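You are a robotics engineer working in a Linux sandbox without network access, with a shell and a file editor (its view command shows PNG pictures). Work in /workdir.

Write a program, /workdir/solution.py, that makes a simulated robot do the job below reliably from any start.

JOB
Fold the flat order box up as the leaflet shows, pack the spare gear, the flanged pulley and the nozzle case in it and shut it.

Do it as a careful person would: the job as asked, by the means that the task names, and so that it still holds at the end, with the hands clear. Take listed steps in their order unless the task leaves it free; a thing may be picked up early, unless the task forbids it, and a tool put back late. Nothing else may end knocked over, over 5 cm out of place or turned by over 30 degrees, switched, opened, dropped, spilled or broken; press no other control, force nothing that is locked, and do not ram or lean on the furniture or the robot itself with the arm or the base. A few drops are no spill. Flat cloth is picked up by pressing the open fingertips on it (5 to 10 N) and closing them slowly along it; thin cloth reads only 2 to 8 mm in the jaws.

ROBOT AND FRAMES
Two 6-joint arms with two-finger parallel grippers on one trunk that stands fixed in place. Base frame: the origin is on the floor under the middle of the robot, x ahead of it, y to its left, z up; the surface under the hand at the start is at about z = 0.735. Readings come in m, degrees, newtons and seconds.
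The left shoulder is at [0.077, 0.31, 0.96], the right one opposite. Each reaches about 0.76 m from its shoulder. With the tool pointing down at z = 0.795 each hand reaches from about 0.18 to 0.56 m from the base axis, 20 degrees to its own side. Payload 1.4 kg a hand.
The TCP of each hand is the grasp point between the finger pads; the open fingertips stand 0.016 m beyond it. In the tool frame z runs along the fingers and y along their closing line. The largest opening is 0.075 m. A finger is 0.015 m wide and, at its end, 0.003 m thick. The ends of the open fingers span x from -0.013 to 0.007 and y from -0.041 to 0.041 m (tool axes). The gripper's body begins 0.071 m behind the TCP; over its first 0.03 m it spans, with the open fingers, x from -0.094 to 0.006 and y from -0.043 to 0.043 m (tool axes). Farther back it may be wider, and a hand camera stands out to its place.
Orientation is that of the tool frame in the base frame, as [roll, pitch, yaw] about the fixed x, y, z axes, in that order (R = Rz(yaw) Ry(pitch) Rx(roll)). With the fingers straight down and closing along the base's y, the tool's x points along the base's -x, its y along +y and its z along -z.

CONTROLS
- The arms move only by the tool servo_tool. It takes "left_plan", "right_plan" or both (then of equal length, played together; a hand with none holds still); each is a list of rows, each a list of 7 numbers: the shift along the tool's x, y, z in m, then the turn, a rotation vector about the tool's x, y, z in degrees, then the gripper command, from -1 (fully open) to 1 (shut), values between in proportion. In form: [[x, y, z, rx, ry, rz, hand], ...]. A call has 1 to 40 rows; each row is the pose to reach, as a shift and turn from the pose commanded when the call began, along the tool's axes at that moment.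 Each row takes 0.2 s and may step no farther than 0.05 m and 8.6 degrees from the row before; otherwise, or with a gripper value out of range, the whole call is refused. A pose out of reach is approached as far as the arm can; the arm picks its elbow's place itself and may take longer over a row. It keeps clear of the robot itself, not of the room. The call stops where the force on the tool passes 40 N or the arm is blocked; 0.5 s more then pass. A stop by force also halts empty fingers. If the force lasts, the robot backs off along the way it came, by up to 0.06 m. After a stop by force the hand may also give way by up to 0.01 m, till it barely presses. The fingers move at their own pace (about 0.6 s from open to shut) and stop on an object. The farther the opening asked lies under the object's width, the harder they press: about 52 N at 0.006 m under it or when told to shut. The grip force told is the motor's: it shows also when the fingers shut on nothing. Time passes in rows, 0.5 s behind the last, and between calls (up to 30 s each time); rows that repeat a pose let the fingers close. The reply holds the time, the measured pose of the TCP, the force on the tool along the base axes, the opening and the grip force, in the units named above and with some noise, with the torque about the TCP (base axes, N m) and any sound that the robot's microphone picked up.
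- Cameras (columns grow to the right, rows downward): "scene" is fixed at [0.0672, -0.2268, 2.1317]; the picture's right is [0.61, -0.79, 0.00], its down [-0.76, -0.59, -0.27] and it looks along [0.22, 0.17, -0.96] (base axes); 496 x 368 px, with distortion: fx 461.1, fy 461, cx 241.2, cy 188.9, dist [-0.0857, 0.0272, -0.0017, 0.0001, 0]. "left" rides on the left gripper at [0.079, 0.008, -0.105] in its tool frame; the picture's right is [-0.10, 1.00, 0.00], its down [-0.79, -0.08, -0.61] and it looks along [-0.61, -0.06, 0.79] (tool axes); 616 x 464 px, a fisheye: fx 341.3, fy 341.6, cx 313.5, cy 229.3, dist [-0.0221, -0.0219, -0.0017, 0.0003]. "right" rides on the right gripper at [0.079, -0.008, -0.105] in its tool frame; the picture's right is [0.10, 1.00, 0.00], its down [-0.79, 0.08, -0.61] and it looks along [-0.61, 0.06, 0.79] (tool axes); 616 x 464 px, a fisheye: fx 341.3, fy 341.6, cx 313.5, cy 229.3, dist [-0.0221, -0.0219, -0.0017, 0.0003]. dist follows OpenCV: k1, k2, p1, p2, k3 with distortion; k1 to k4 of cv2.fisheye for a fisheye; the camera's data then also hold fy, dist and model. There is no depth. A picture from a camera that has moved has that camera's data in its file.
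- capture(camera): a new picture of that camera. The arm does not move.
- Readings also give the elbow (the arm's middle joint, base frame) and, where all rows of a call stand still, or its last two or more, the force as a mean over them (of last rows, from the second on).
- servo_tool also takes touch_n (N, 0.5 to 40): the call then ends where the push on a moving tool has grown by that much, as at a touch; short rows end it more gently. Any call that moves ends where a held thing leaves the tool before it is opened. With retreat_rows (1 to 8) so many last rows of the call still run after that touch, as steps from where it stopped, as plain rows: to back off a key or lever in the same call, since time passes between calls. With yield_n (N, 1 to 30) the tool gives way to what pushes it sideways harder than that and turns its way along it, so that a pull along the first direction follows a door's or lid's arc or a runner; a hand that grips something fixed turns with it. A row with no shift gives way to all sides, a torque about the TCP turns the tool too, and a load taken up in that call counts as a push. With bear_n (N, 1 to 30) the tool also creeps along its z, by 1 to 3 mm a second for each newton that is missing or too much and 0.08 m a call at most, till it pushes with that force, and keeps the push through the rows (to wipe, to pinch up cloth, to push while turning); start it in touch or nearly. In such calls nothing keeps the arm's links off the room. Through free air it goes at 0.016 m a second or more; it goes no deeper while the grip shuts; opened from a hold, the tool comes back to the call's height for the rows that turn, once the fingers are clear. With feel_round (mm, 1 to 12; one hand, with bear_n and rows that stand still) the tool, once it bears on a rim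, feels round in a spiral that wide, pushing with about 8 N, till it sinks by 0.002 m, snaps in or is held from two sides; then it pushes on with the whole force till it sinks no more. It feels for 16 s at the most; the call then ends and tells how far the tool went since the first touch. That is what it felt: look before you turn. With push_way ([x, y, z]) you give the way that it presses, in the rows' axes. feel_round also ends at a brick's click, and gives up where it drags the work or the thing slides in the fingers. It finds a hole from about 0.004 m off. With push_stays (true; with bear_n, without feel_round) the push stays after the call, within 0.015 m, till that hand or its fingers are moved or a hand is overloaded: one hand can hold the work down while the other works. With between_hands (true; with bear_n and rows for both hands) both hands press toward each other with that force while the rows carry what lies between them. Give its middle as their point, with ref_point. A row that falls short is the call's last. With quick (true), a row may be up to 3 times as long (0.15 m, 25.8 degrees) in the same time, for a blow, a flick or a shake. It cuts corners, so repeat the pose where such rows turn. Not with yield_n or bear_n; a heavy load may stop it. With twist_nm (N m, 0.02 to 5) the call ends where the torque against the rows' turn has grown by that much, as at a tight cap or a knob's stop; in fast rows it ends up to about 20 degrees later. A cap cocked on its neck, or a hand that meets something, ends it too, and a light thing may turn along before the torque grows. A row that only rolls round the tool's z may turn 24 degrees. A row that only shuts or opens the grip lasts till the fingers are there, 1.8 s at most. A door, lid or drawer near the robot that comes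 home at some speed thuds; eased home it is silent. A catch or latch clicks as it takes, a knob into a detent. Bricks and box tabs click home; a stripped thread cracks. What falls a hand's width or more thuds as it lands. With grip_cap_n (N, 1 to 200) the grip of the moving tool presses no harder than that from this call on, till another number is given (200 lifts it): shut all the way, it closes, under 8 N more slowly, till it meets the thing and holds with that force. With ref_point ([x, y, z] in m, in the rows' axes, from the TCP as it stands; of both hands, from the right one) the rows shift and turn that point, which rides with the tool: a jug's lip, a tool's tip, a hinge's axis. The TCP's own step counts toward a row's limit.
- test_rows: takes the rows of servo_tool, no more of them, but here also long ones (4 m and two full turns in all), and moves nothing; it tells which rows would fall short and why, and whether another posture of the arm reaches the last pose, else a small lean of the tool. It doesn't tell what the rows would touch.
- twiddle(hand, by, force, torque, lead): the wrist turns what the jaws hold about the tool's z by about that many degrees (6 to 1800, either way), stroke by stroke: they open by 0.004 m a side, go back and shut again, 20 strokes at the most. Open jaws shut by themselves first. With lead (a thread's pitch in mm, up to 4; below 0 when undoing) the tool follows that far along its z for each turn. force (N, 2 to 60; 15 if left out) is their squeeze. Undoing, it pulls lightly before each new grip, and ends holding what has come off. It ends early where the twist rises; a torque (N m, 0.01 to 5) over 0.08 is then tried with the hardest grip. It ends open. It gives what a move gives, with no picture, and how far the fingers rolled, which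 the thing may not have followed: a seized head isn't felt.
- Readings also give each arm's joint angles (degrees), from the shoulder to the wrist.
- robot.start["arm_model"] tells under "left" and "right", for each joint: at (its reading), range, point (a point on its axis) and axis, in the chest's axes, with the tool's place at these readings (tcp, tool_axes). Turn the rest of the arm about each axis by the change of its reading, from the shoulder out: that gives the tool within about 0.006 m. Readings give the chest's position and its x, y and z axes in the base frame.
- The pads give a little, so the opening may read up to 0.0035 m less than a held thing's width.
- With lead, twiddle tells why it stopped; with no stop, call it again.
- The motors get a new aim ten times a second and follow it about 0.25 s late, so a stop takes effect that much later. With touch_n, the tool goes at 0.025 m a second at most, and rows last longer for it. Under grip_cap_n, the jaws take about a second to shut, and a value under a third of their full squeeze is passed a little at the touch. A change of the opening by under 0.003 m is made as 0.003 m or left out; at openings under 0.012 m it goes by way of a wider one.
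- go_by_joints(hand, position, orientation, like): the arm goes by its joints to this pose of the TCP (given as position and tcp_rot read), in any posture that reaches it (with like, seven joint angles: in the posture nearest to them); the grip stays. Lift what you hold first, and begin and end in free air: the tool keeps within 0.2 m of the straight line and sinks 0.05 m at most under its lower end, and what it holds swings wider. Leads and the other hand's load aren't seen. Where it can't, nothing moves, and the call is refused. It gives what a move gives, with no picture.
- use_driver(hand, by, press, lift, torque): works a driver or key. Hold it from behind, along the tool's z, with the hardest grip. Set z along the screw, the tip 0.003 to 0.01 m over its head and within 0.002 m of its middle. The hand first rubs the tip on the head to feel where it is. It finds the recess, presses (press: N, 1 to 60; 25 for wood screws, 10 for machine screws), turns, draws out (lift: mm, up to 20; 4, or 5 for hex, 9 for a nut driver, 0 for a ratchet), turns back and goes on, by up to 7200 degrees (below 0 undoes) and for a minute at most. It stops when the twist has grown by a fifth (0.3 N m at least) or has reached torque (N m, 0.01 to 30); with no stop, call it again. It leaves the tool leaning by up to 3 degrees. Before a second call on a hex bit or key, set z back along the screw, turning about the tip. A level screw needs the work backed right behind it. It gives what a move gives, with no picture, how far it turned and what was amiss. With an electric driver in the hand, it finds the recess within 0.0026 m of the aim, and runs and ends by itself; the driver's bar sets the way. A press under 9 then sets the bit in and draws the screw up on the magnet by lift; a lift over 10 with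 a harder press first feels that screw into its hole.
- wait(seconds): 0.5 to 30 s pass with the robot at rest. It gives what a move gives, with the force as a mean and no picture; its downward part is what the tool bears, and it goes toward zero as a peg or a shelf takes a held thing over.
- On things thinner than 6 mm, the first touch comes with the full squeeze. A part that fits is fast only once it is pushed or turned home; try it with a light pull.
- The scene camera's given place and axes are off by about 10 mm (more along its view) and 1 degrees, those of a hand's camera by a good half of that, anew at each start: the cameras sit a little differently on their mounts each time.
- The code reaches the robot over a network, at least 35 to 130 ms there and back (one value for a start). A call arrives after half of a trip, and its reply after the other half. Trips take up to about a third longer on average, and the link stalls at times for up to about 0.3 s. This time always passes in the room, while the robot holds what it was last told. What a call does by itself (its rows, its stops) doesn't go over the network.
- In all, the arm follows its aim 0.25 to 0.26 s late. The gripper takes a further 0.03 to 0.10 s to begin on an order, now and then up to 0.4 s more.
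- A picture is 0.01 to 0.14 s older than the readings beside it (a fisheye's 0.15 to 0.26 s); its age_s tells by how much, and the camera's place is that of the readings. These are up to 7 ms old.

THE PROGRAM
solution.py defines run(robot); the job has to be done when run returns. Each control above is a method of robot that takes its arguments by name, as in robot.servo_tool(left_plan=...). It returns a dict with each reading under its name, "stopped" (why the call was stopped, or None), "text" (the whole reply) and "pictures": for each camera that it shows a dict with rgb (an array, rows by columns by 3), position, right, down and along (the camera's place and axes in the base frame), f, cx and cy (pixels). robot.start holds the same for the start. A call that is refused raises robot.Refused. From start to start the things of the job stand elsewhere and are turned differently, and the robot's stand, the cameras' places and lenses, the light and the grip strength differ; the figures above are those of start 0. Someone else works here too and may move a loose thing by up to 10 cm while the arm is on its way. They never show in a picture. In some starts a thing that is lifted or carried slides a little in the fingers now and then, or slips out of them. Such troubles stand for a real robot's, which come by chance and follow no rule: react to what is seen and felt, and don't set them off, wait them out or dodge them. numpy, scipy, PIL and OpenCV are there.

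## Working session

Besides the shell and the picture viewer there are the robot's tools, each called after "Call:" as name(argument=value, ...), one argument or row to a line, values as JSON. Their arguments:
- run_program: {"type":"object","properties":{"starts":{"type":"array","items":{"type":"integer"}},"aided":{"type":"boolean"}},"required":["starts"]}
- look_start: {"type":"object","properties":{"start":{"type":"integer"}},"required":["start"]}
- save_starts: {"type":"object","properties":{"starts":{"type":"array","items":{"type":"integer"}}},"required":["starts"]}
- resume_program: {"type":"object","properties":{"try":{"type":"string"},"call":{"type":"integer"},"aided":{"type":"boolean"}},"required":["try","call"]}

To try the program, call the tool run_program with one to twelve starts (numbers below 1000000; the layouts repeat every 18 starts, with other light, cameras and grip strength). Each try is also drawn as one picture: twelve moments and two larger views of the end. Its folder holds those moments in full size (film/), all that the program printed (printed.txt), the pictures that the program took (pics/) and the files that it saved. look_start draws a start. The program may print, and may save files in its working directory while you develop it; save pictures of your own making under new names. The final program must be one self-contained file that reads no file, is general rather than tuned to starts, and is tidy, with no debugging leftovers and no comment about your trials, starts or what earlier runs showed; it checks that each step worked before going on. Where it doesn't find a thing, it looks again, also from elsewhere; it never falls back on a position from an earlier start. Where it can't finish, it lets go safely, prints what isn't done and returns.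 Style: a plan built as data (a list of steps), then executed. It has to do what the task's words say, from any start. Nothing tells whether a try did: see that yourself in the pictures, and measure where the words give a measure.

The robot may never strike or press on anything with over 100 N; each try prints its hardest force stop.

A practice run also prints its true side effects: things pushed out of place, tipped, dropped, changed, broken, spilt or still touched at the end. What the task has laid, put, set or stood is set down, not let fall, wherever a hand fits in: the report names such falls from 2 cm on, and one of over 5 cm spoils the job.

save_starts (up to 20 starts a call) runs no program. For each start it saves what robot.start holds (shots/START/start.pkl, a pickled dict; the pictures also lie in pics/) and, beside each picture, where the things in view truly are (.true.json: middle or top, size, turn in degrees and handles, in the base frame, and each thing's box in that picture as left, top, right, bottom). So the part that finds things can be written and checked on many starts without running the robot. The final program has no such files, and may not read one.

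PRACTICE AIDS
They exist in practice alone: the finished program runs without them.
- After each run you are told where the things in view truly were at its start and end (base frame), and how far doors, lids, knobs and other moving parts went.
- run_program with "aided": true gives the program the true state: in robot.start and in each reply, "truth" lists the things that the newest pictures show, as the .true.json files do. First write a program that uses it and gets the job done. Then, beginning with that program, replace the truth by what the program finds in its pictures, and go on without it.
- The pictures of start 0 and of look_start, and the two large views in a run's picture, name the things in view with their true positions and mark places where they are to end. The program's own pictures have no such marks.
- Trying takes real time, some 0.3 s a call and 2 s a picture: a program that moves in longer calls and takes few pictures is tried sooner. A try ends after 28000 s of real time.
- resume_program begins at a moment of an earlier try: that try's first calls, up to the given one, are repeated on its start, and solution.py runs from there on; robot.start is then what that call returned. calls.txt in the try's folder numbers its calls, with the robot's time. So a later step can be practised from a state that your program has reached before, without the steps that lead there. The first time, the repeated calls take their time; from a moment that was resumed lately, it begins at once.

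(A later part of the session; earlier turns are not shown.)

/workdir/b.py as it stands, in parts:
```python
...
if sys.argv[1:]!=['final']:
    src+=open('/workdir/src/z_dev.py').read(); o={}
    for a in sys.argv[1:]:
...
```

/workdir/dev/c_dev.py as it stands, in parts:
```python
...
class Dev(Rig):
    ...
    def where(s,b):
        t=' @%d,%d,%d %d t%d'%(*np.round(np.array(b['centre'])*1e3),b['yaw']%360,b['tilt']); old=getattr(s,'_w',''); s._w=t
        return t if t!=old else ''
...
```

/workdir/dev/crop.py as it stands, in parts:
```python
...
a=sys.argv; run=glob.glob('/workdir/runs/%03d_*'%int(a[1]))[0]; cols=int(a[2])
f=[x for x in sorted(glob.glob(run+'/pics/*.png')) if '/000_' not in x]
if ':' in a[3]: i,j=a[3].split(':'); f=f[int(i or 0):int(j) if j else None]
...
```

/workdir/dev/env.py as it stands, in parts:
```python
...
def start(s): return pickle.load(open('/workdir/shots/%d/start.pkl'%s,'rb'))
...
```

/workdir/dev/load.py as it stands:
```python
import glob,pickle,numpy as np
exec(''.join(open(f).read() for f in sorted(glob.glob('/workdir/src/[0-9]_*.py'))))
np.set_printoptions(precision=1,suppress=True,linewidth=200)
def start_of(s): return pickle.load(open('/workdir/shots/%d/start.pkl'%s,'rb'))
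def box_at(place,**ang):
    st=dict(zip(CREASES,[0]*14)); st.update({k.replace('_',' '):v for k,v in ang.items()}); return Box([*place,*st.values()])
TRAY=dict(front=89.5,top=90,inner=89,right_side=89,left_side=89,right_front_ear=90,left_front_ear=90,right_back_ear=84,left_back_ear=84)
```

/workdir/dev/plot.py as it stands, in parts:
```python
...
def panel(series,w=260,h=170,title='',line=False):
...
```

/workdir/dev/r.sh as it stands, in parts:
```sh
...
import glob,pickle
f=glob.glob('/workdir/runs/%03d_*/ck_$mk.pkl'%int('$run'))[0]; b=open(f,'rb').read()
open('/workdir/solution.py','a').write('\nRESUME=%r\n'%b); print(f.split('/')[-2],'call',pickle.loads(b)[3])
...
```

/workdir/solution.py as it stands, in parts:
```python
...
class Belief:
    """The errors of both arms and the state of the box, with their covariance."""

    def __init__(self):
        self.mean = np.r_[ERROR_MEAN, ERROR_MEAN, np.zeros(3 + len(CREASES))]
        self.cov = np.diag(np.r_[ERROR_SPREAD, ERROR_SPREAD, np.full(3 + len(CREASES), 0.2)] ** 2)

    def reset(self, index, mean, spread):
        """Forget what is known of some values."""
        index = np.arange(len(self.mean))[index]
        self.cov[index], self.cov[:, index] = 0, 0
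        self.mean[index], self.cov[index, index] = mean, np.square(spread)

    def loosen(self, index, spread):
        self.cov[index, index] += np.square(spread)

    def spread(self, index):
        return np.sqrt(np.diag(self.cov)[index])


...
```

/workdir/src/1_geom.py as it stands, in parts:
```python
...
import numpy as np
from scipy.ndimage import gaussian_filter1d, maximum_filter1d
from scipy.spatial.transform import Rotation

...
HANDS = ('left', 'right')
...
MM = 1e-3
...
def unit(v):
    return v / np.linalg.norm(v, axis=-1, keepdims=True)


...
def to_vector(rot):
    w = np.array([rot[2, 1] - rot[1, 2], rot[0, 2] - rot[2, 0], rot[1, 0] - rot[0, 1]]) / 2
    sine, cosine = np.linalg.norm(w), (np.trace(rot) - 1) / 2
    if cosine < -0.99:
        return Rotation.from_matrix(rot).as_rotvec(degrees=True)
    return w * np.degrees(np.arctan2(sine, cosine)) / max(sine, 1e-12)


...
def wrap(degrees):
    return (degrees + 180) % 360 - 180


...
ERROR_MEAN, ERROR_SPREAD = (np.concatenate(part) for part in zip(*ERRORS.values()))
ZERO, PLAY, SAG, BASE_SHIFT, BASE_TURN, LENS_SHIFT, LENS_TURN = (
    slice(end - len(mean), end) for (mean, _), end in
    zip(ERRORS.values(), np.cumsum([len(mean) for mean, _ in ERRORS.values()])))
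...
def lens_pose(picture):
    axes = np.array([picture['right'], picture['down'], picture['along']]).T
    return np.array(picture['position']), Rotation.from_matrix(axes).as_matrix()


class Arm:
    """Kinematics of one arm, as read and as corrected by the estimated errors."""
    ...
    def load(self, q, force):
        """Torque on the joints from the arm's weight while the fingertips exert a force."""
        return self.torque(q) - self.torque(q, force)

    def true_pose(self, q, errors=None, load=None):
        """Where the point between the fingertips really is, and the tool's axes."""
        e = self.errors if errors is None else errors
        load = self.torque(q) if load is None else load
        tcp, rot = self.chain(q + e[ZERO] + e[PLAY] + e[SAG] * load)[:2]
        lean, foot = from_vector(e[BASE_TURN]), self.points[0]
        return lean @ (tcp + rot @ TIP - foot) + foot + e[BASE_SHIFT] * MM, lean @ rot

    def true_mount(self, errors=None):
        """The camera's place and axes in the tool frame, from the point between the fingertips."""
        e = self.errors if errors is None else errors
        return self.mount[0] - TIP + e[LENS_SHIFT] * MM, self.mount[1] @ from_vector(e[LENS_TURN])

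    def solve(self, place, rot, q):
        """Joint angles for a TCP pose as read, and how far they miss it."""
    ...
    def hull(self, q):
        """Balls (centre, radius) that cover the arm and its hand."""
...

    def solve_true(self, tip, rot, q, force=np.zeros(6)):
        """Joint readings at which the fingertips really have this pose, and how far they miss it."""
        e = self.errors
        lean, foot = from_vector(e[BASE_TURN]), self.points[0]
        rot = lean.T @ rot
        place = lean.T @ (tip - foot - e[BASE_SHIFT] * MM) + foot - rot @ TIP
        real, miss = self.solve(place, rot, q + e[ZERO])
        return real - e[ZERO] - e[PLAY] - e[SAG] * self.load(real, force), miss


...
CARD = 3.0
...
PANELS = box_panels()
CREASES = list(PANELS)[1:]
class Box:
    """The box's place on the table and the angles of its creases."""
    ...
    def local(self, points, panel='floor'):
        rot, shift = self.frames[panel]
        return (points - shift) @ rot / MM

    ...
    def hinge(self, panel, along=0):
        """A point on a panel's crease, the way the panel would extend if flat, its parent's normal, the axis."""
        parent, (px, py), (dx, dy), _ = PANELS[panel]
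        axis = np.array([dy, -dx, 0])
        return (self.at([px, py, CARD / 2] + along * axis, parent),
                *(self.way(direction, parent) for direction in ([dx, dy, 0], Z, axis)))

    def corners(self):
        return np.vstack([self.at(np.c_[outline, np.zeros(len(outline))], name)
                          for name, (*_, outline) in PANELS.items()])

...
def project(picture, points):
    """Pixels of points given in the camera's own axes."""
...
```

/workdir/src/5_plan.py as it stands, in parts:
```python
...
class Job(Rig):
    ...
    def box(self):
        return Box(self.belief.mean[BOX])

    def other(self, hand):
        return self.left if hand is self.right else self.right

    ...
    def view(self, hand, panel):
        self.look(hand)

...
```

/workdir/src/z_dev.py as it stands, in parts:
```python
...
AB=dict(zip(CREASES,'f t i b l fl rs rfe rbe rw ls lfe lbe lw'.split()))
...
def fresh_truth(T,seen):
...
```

View /workdir/m1.png

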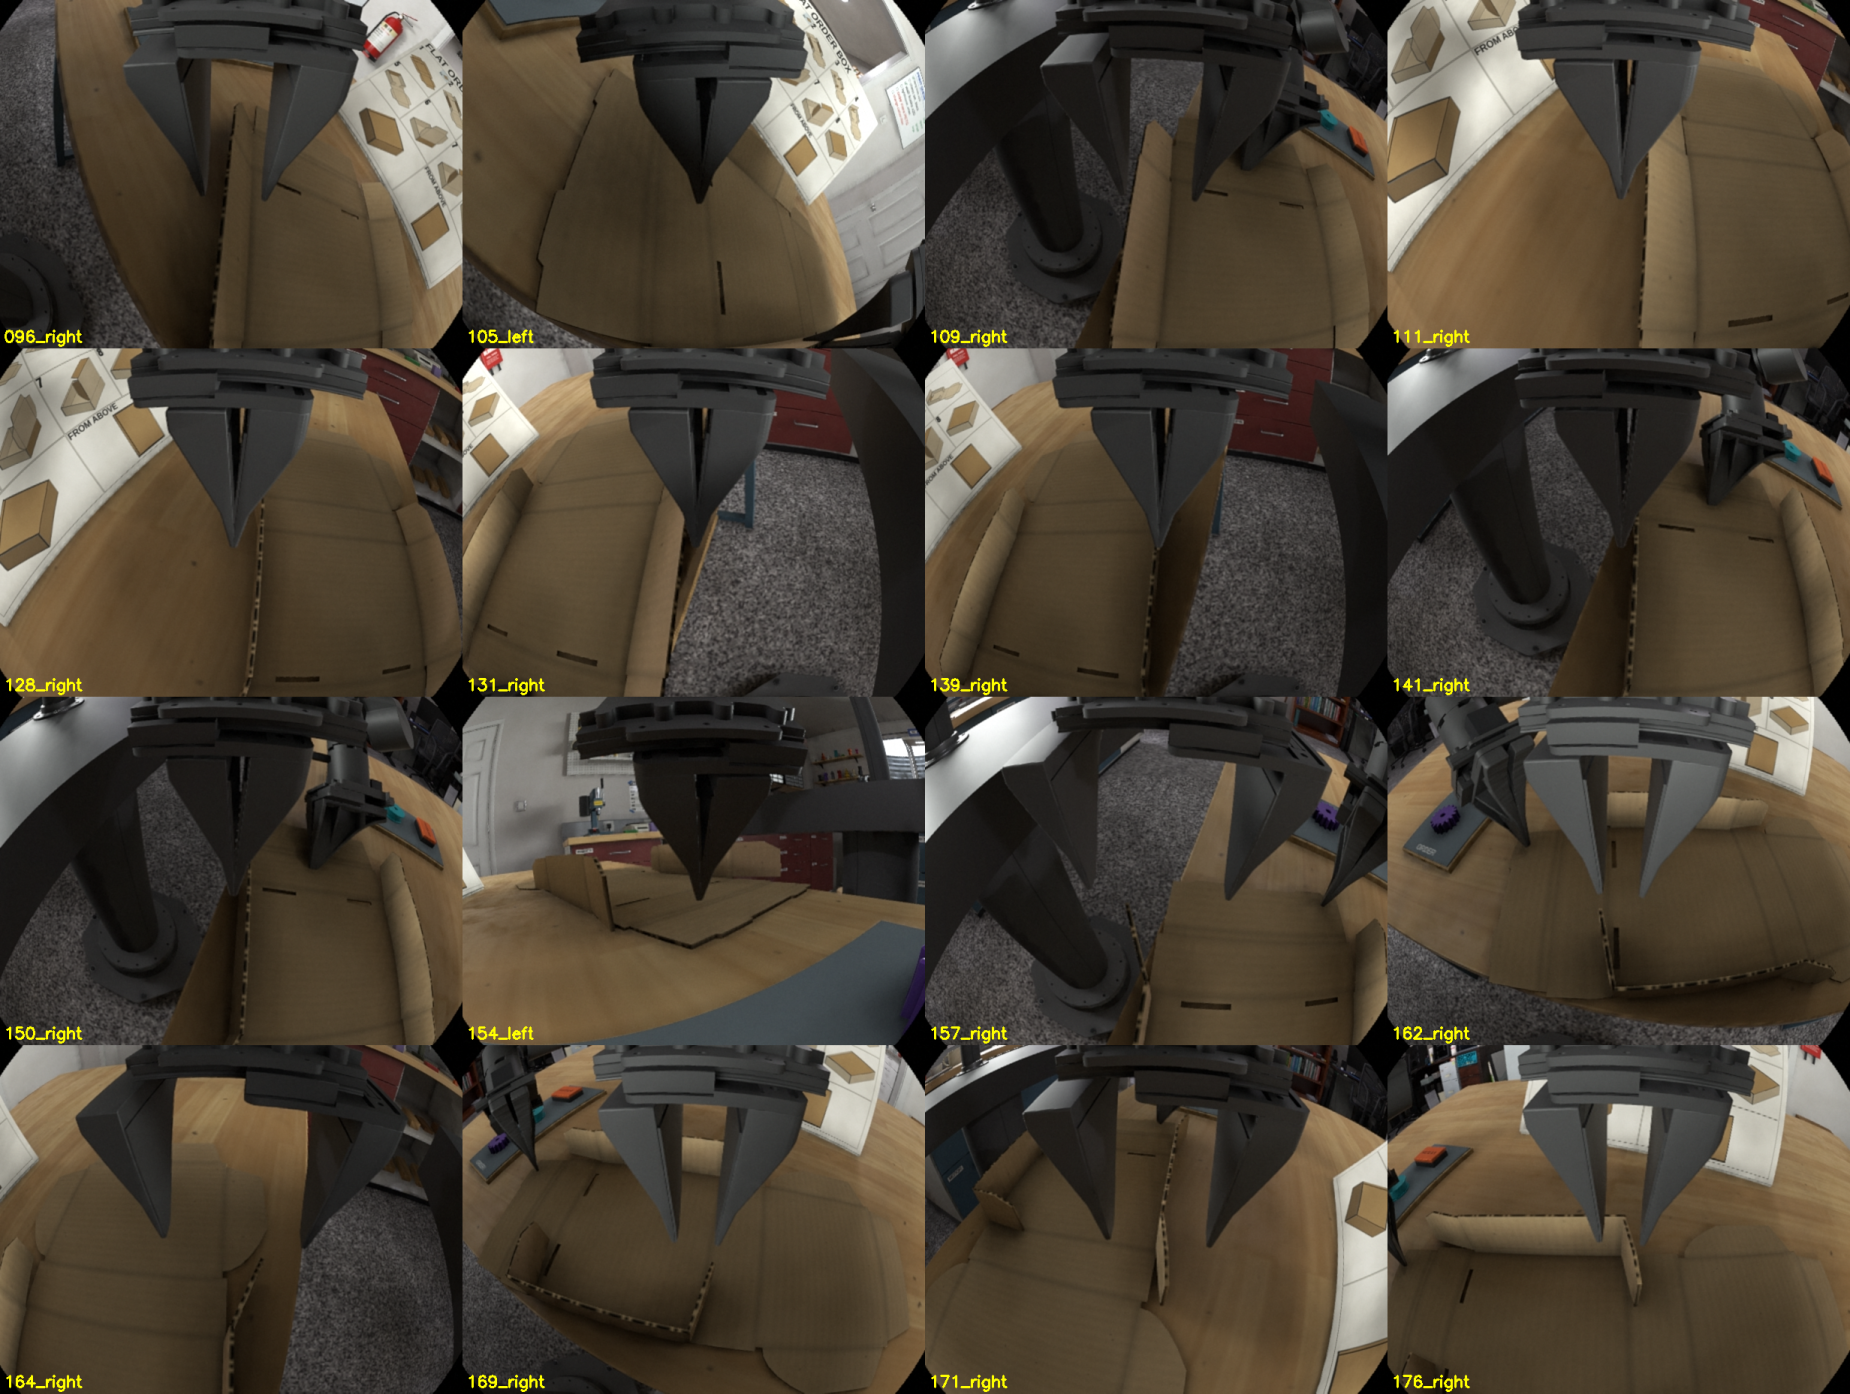

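View /workdir/m0.png

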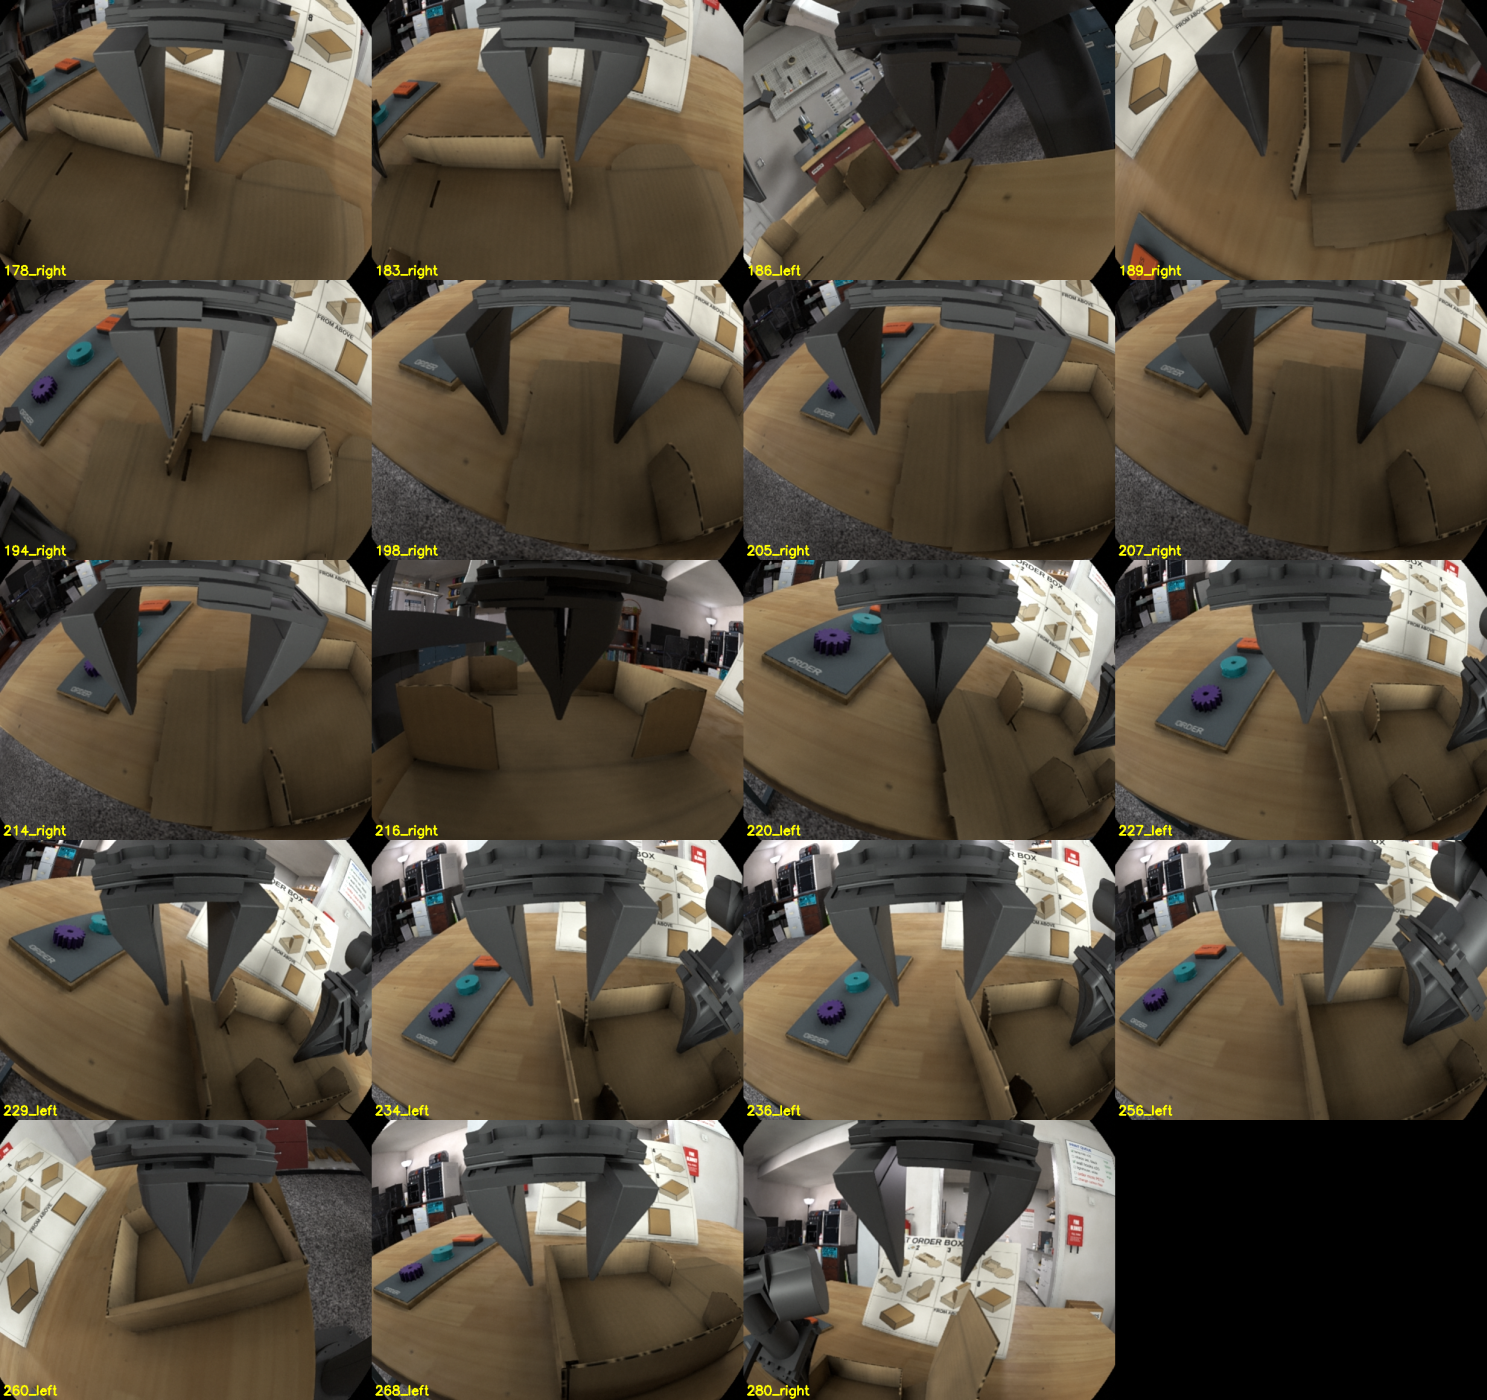

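```bash
cd /workdir; cat > src/3_see.py <<'E'


# ---------------------------------------------------------------- what is known

ARM = {'left': slice(0, len(ERROR_MEAN)), 'right': slice(len(ERROR_MEAN), 2 * len(ERROR_MEAN))}
BOX = slice(2 * len(ERROR_MEAN), 2 * len(ERROR_MEAN) + 3 + len(CREASES))
PLACE = BOX.start + np.arange(3)
ANGLE = {name: BOX.start + 3 + index for index, name in enumerate(CREASES)}


class Belief:
    """The errors of both arms and the state of the box, with their covariance."""

    def __init__(self):
        self.mean = np.r_[ERROR_MEAN, ERROR_MEAN, np.zeros(3 + len(CREASES))]
        self.cov = np.diag(np.r_[ERROR_SPREAD, ERROR_SPREAD, np.full(3 + len(CREASES), 0.2)] ** 2)

    def reset(self, index, mean, spread):
        """Forget what is known of some values."""
        index = np.arange(len(self.mean))[index]
        self.cov[index], self.cov[:, index] = 0, 0
        self.mean[index], self.cov[index, index] = mean, np.square(spread)

    def loosen(self, index, spread):
        self.cov[index, index] += np.square(spread)

    def spread(self, index):
        return np.sqrt(np.diag(self.cov)[index])

    def root(self):
        values, vectors = np.linalg.eigh(self.cov)
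        return vectors * np.sqrt(np.maximum(values, 1e-12))

    def fused(self, at, slopes, misses):
        """The belief after measurements of unit noise, given by their slopes and misses at a state."""
        root, after = self.root(), Belief()
        scaled = slopes @ root
        inner = np.linalg.inv(np.eye(len(root)) + scaled.T @ scaled)
        after.mean = self.mean + root @ inner @ scaled.T @ (misses + slopes @ (at - self.mean))
        after.cov = root @ inner @ root.T
        return after


# ---------------------------------------------------------------- the box's edges

CUT, CREASE, SLOT = range(3)
SLOTS = [((34, -68), (68, -68)), ((-68, -68), (-34, -68))]


def box_edges():
    """Short pieces of the card's lines: their kind, panel, middle and half length, on the flat blank."""
    def pieces(a, b):
        count = round(np.hypot(*np.subtract(b, a)) / 12)
        half = np.r_[np.subtract(b, a), 0] / max(1, 2 * count)
        return [(np.r_[a, CARD / 2] + half * (2 * k + 1), half) for k in range(count)]

    def on_crease(point, name):
        _, origin, way, outline = PANELS[name]
        ends = [corner @ np.flip(way) for corner in np.array(outline) if abs((corner - origin) @ way) < 0.2]
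        return abs((point[:2] - origin) @ way) < 0.2 and min(ends) < point[:2] @ np.flip(way) < max(ends)

    rows = [(SLOT, 0, *piece) for slot in SLOTS for piece in pieces(*slot)]
    for index, (name, (parent, _, _, outline)) in enumerate(PANELS.items()):
        for a, b in zip(outline, outline[1:] + outline[:1]):
            for middle, half in pieces(a, b):
                if not any(PANELS[child][0] == name and on_crease(middle, child) for child in CREASES):
                    rows.append((CREASE if parent and on_crease(middle, name) else CUT, index, middle, half))
    return [np.array(column) for column in zip(*rows)]


def lineage(name):
    return [name] + lineage(PANELS[name][0]) if name else []


EDGE_KIND, EDGE_PANEL, EDGE_MIDDLE, EDGE_HALF = box_edges()
PARENT = np.array([list(PANELS).index(parent or name) for name, (parent, *_) in PANELS.items()])
RIDES = np.array([[crease in lineage(name) for crease in CREASES] for name in PANELS])
SLABS = [np.unique(ConvexHull([(*corner, z) for corner in outline for z in (0, CARD)]).equations.round(6), axis=0)
         for *_, outline in PANELS.values()]


def hidden(box, eye, points):
    """Which points lie behind a panel."""
    behind = np.zeros(len(points), bool)
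    for name, planes in zip(PANELS, SLABS):
        near, far = (box.local(p, name) @ planes[:, :3].T + planes[:, 3] + 0.4 for p in (eye, points))
        cross = near / (near - far + 1e-9)
        enter = np.where(near > 0, np.where(far > 0, 2, cross), 0).max(1)
        behind |= enter < np.where((near <= 0) & (far > 0), cross, 1).min(1)
    return behind


def visible_edges(box, eye):
    """The pieces of line that show from a point: middle, half length, panel, and whether each is a dark streak."""
    rots, shifts = (np.array(part) for part in zip(*(box.frames[name] for name in PANELS)))
    middle = np.einsum('nij,nj->ni', rots[EDGE_PANEL], EDGE_MIDDLE) * MM + shifts[EDGE_PANEL]
    half = np.einsum('nij,nj->ni', rots[EDGE_PANEL], EDGE_HALF) * MM
    own = rots[EDGE_PANEL, :, 2]
    normal = unit(own + (EDGE_KIND == CREASE)[:, None] * rots[PARENT[EDGE_PANEL], :, 2] + 1e-9)
    cosine = np.maximum(0.5, (normal * own).sum(1, keepdims=True))
    streak = (EDGE_KIND != CUT) & (cosine[:, 0] > 0.98)
    upper, lower = middle + normal / cosine * CARD / 2 * MM, middle - normal * CARD / 2 * MM
    above, below = ~hidden(box, eye, upper), ~hidden(box, eye, lower) & ~streak
    sight = eye - middle
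    apart = np.abs((unit(np.cross(half, sight)) * (upper - lower)).sum(1)) / np.linalg.norm(sight, axis=1)
    merged = above & below & (apart < 0.007)
    upper[merged] = middle[merged]
    index = np.r_[np.flatnonzero(above), np.flatnonzero(below & ~merged)]
    return np.r_[upper[above], lower[below & ~merged]], half[index], EDGE_PANEL[index], streak[index], index


# ---------------------------------------------------------------- a hand camera's picture

FINGER = np.array([(x, y, -back) for back, *span, thick in ((0, -7, 5, 2.5), (28, -28, 7, 7), (63, -54, 9, 20),
                                                            (79, -60, 10, 23)) for x in span for y in (0, thick)]) * MM
PALM = np.array(list(product((-94, 10), np.linspace(-52, 52, 5), (-80, -115)))) * MM
REACH = 48


class View:
    """A hand camera's picture, and how the box would show in it for a given state."""

    def __init__(self, picture, hand, other):
        self.picture, self.arm, self.errors = picture, hand.arm, ARM[hand.name]
        place, rot = lens_pose(picture)
        rot = rot @ self.arm.mount[1].T
        self.q = self.arm.solve(place - rot @ self.arm.mount[0], rot, hand.q)[0]
        self.load = self.arm.load(self.q, hand.force)
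        self.twists = self.lens_twists(self.arm.errors)
        self.free = self.free_pixels(hand.gap, other.arm.true_hull(other.q))
        levels = np.log(picture['rgb'].astype(np.float32) + 4)
        tint = levels[..., 0] - levels[..., 2]
        smooth = cv2.GaussianBlur(tint, (0, 0), 1.5)
        usual = np.median(np.r_[smooth[self.free & (smooth > 0.25)], 0.6])
        brown = (smooth > 0.45 * usual) & (smooth < 1.7 * usual)
        self.layers = np.dstack([levels.mean(2), 0.7 * tint, self.free, brown]).astype(np.float32)

    def lens(self, errors):
        tip, rot = self.arm.true_pose(self.q, errors, self.load)
        place, axes = self.arm.true_mount(errors)
        return tip + rot @ place, rot @ axes

    def lens_twists(self, errors):
        """How the world seems to shift and turn with each of the arm's errors."""
        eye, axes = self.lens(errors)
        moved = [self.lens(errors + 0.01 * step) for step in np.eye(len(errors))]
        spins = np.radians([to_vector(rot @ axes.T) for _, rot in moved])
        return -100 * np.c_[[place - eye for place, _ in moved] - np.cross(spins, eye), spins]

    def pixels(self, state, points):
        eye, axes = self.lens(state[self.errors])
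        return project(self.picture, (points - eye) @ axes)

    def free_pixels(self, gap, balls):
        """Where neither the lens's rim nor the robot itself is in the way."""
        taken = np.uint8(cv2.blur(self.picture['rgb'].max(2), (5, 5)) < 7)
        place, axes = self.arm.true_mount()
        for part in PALM, FINGER + Y * gap / 2, (FINGER + Y * gap / 2) * [1, -1, 1]:
            cv2.fillConvexPoly(taken, cv2.convexHull(np.int32(project(self.picture, (part - place) @ axes))), 1)
        eye, axes = self.lens(self.arm.errors)
        for centre, radius in zip((balls[:, :3] - eye) @ axes, balls[:, 3]):
            distance = np.linalg.norm(centre)
            if centre[2] > 0.3 * distance:
                size = self.picture['f'] * np.arcsin(min(1, radius / distance))
                cv2.circle(taken, np.int32(project(self.picture, centre)).tolist(), int(size), 1, -1)
        return cv2.dilate(taken, np.ones((9, 9))) == 0

    def sample(self, pixels):
        flat = pixels.reshape(len(pixels), -1, 2).astype(np.float32)
        return cv2.remap(self.layers, flat, None, cv2.INTER_LINEAR).reshape(*pixels.shape[:-1], -1)

    def edges(self, state):
        """The box's lines in the picture: their slopes with the state, their noise, and the marks found near them."""
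        box, (eye, axes) = Box(state[BOX]), self.lens(state[self.errors])
        found = visible_edges(box, eye)
        shown = self.sample(project(self.picture, (found[0] - eye) @ axes)[:, None])[:, 0, 2] > 0.9
        points, halves, panels, streaks, self.index = (part[shown] for part in found)
        if len(points) == 0:
            return None
        centre = project(self.picture, (points - eye) @ axes)
        slope = np.stack([project(self.picture, (points + 1e-5 * axis - eye) @ axes) - centre for axis in np.eye(3)], 2)
        along = np.einsum('nij,nj->ni', slope, halves) * 1e5
        length = np.linalg.norm(along, axis=1, keepdims=True) + 1e-9
        across = along[:, ::-1] * [1, -1] / length
        pull = np.einsum('ni,nij->nj', across, slope) * 1e5
        wrench = np.c_[pull, np.cross(points, pull)]
        slopes = np.zeros((len(points), len(state)))
        slopes[:, self.errors] = wrench @ self.twists.T
        slopes[:, BOX] = wrench @ box.twists().T * np.c_[np.ones((len(points), 3)), RIDES[panels]]
        scale = np.linalg.norm(pull, axis=1) * MM
        marks, gains = self.marks(centre, along * np.clip(length, 4, 14) / length, across, streaks, scale)
        self.debug = centre, along, across, streaks, panels, points
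        keep = length[:, 0] > 1.5
        self.keep = keep
        return slopes[keep], np.hypot(0.8, 0.5 * scale)[keep], marks[keep], gains[keep], panels[keep]

    def marks(self, centre, along, across, streaks, scale):
        """Steps or dark streaks beside each piece of line: how far off they lie, and the odds that each is the line."""
        offsets = np.arange(-REACH, REACH + 1)
        strips = self.sample(centre[:, None, None] + offsets[:, None, None] * across[:, None, None]
                             + np.linspace(-1, 1, 11)[:, None] * along[:, None, None])
        light, tint, free, brown = np.moveaxis(strips.mean(2), 2, 0)
        steps = np.hypot(*(gaussian_filter1d(layer, 1, order=1) - gaussian_filter1d(layer, 4, order=1)
                           for layer in (light, tint))) * 3.3
        dips = np.array([gaussian_filter1d(light, width, order=2) * 3 * width ** 2 for width in (1.2, 2, 3.3)])
        dips = dips[np.digitize(scale, (1.2, 2.2)), np.arange(len(light))]
        signal = np.where(streaks[:, None], dips, steps)
        fit = (minimum_filter1d(free, 5) > 0.95) & (maximum_filter1d(brown, 7) > 0.7)
        peaks = np.where(fit & (signal >= maximum_filter1d(signal, 3)), signal, 0)[:, 1:-1].clip(0)
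        rows, best = np.arange(len(signal))[:, None], np.argsort(-peaks, axis=1)[:, :8]
        before, at, after = (signal[rows, best + shift] for shift in range(3))
        marks = offsets[best + 1] + 0.5 * (before - after) / np.minimum(before - 2 * at + after, -1e-9)
        height = peaks[rows, best]
        rivals = np.minimum(1, peaks[:, None] / (height[..., None] + 1e-9)) ** 3
        self.height = height
        return marks, np.log(2 * REACH / (1 + rivals.sum(2)) * height ** 3 / (height ** 3 + 0.04 ** 3) + 1e-9)


MISS = np.log(0.3)


def associate(slopes, noise, marks, gains, start, beam=60):
    """The most likely change of a state of unit covariance, each line taking one of its marks or none."""
    means, covs, scores = start[None], np.eye(len(start))[None], np.zeros(1)
    spread = np.linalg.norm(slopes, axis=1)
    probes = slopes[:: 1 + len(slopes) // 12].T
    for line in np.argsort(np.log(spread + 3) - gains.max(1)):
        lever = covs @ slopes[line]
        variance = lever @ slopes[line] + noise[line] ** 2
        misses = np.c_[marks[line] - (means @ slopes[line])[:, None], np.zeros(len(means))]
        odds = np.r_[gains[line], 0] - 0.5 * misses ** 2 / variance[:, None] - 0.5 * np.log(6.3 * variance)[:, None]
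        odds[:, -1] = MISS
        odds += scores[:, None]
        old, mark = np.divmod(np.argsort(-odds, axis=None)[:3 * beam], odds.shape[1])
        means = means[old] + lever[old] * (misses[old, mark] / variance[old])[:, None]
        distinct = np.sort(np.unique(np.round(means @ probes / 3) @ np.sqrt(np.arange(2, 2 + probes.shape[1]) + 0.1),
                                     return_index=True)[1])[:beam]
        old, mark, means = old[distinct], mark[distinct], means[distinct]
        shrink = lever[old] * np.sqrt((mark < marks.shape[1]) / variance[old])[:, None]
        covs, scores = covs[old] - shrink[:, :, None] * shrink[:, None], odds[old, mark]
    return means[0]


@dataclass
class Fit:
    belief: Belief
    score: float = 0
    share: float = 0
    lines: int = 0


def fit_box(view, belief, state):
    """Lay the box's lines on the picture, beginning at a state."""
    root, fit = belief.root(), Fit(belief)
    for slack in 2, 1, 0, 0:
        found = view.edges(state)
        if found is None or len(found[0]) < 5:
            return Fit(belief)
        slopes, noise, marks, gains, panels = found
        change = np.zeros(len(state))
        if slack:
            _, sizes, axes = np.linalg.svd(slopes @ root, full_matrices=False)
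            basis = root @ axes[sizes > min(1, 0.5 * sizes[0])].T
            centre = np.linalg.lstsq(slopes @ basis, slopes @ (belief.mean - state), rcond=None)[0]
            change = basis @ associate(slopes @ basis, np.hypot(noise, slack), marks, gains, centre)
        for extra in slack, slack / 2, 0:
            width = np.hypot(noise, extra)[:, None]
            odds = np.exp(gains - 0.5 * ((marks - (slopes @ change)[:, None]) / width) ** 2) / (2.5 * width)
            total = odds.sum(1) + np.exp(MISS)
            weight = np.sqrt(odds.sum(1) / total / 3) / width[:, 0]
            target = (odds * marks).sum(1) / (odds.sum(1) + 1e-12)
            after = belief.fused(state, slopes * weight[:, None], target * weight)
            change = after.mean - state
        state = after.mean
        cost = 0.5 * np.sum(np.linalg.solve(root, state - belief.mean) ** 2)
        fit = Fit(after, np.log(total).sum() / 3 - cost, np.mean(total > 1), len(total))
        fit.total, fit.panels, fit.target = total, panels, target
    return fit
E
python3 - <<'E'
s=open('/workdir/src/1_geom.py').read()
s=s.replace("from scipy.ndimage import gaussian_filter1d, maximum_filter1d\n","from scipy.ndimage import gaussian_filter1d, maximum_filter1d, minimum_filter1d\nfrom scipy.spatial import ConvexHull\n")
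s=s.replace('''    def solve_true(self''','''    def true_hull(self, q):
        return self.hull(q + self.errors[ZERO]) + np.r_[self.errors[BASE_SHIFT] * MM, 0]

    def solve_true(self''')
s=s.replace('''    def corners(self):''','''    def twists(self):
        """How points shift and turn with each value of the state."""
        lines = [(self.origin, Z)] + [self.hinge(name)[::3] for name in CREASES]
        points, axes = (np.array(part) for part in zip(*lines))
        return np.r_[np.eye(6)[:2] * MM, np.radians(np.c_[np.cross(points, axes), axes])]

    def corners(self):''')
open('/workdir/src/1_geom.py','w').write(s)
E
cat > dev/trk.py <<'E'
# offline tracker harness
exec(open('/workdir/dev/load.py').read())
import json,sys,time,types
_z=open('/workdir/src/z_dev.py').read(); exec(_z[_z.index('NAMES='):_z.index('OPT=')])
def picture(f):
    p=json.load(open(f[:-4]+'.json')); p=dict(p); p['rgb']=cv2.imread(f)[...,::-1].copy()
    p.setdefault('fy',p['f']); return p
_S={}
def arms(S):
    if S not in _S: _S[S]=start_of(S)
    return {h:Arm(_S[S],h) for h in HANDS}
def looks(run):
    d=glob.glob('/workdir/runs/%03d_*'%run)[0]; S=int(d.split('start')[-1]); L=pickle.load(open(d+'/looks.pkl','rb'))
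    F=[x for x in sorted(glob.glob(d+'/pics/*.png')) if '/000_' not in x and 'scene' not in x][-len(L):]
    for l,f in zip(L,F): l['file']=f; l['S']=S; assert l['hand'] in f; l['name']='%d/%s'%(run,f.split('/')[-1][:5])
    return L
def view_of(l,mean=None,A=None):
    A=A or arms(l['S']); mean=l['mean'] if mean is None else mean; H={}
    for h in HANDS: A[h].errors=mean[ARM[h]]; H[h]=types.SimpleNamespace(name=h,arm=A[h],q=l['q'][h],force=l['force'][h],gap=l['gap'][h])
    return View(picture(l['file']),H[l['hand']],H['left' if l['hand']=='right' else 'right'])
def overlay(v,state,text='',k=1,raw=False):
    im=(255*np.clip(v.picture['rgb'][...,::-1]/np.percentile(v.picture['rgb'][v.free],75)*0.6,0,1)**0.8).astype(np.uint8); im[~v.free]=im[~v.free]*0.6+[60,0,0]
    im=cv2.resize(im,None,fx=k,fy=k,interpolation=cv2.INTER_CUBIC); e=v.edges(state)
    if e is not None and not raw:
        c,al,ac,st,pan,_=(x[v.keep] for x in v.debug); sl,no,m,g,_=e; tot=(np.exp(g-0.5*(m/no[:,None])**2)/(2.5*no[:,None])).sum(1)+0.3
        for c,a,s,t in zip(c,al,st,tot):
            P=lambda x:np.int32(((x+.5)*k-.5)*16).tolist()
            cv2.line(im,P(c-a*.6),P(c+a*.6),((255,255,0) if s else (0,255,0)) if t>1 else (0,0,255),1,cv2.LINE_AA,4)
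    im=im[::-1,::-1].copy(); cv2.putText(im,text,(5,im.shape[0]-8),0,0.6,(0,255,255),2); return im
def montage(ims,cols=3,name='m0.png'):
    while len(ims)%cols: ims.append(ims[0]*0)
    m=np.vstack([np.hstack(ims[i:i+cols]) for i in range(0,len(ims),cols)]); s=min(1,1850/m.shape[1],1400/m.shape[0])
    cv2.imwrite('/workdir/'+name,cv2.resize(m,None,fx=s,fy=s,interpolation=cv2.INTER_AREA))
def cal_belief(l):
    b=Belief(); b.mean=l['mean'].copy(); b.cov=l['cov'].copy(); n=2*len(ERROR_MEAN); b.cov[:n]=0; b.cov[:,:n]=0
    sp=ERROR_SPREAD*0.15; sp[PLAY]=ERROR_SPREAD[PLAY]; b.cov[:n,:n]=np.diag(np.r_[sp,sp]**2); return b
def report(l,fit,pre=''):
    t,ok=fresh_truth(l['T'],l['seen']); d=fit.belief.mean[BOX]-t; d[2]=wrap(d[2]); sp=fit.belief.spread(BOX)
    bad=' '.join('%s%+.0f(%.0f)'%(AB[k],d[3+i],sp[3+i]) for i,k in enumerate(CREASES) if ok[3+i] and abs(d[3+i])>2.5)
    return '%s%s s%d n%d %.2f %4.0f | %s %s'%(pre,l['name'],l['step'],fit.lines,fit.share,fit.score,'%.0f %.0f %.1f'%tuple(d[:3]),bad)
E
cat > /tmp/t3.py <<'E'
exec(open('/workdir/dev/trk.py').read())
print(len(EDGE_KIND),np.bincount(EDGE_KIND))
L=looks(68); ims=[]
for i in (0,8,20,27,36,45):
    l=L[i]; b=cal_belief(l); t,ok=fresh_truth(l['T'],l['seen']); b.reset(BOX,np.where(ok,t,l['mean'][BOX]),[2,2,0.7]+[2]*14)
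    t0=time.time(); v=view_of(l); t1=time.time(); f=fit_box(v,b,b.mean); print(report(l,f),'%.2f %.2f'%(t1-t0,time.time()-t1)); ims.append(overlay(v,f.belief.mean,l['name']))
montage(ims)
E
python3 /tmp/t3.py
```

```text
325 [168 151   6]
68/004_r s0 n186 0.88  112 | -0 -0 0.1  0.04 0.11
68/046_r s1 n189 0.86   93 | -0 -1 0.2  0.03 0.11
68/128_r s2 n181 0.93  120 | 0 1 0.1  0.03 0.11
68/162_r s4 n248 0.93  154 | 0 0 0.2  0.03 0.14
68/194_r s7 n192 0.85  104 | 0 -1 -0.1  0.03 0.12
68/234_l s10 n181 0.86   99 | 0 1 0.0  0.03 0.11
```

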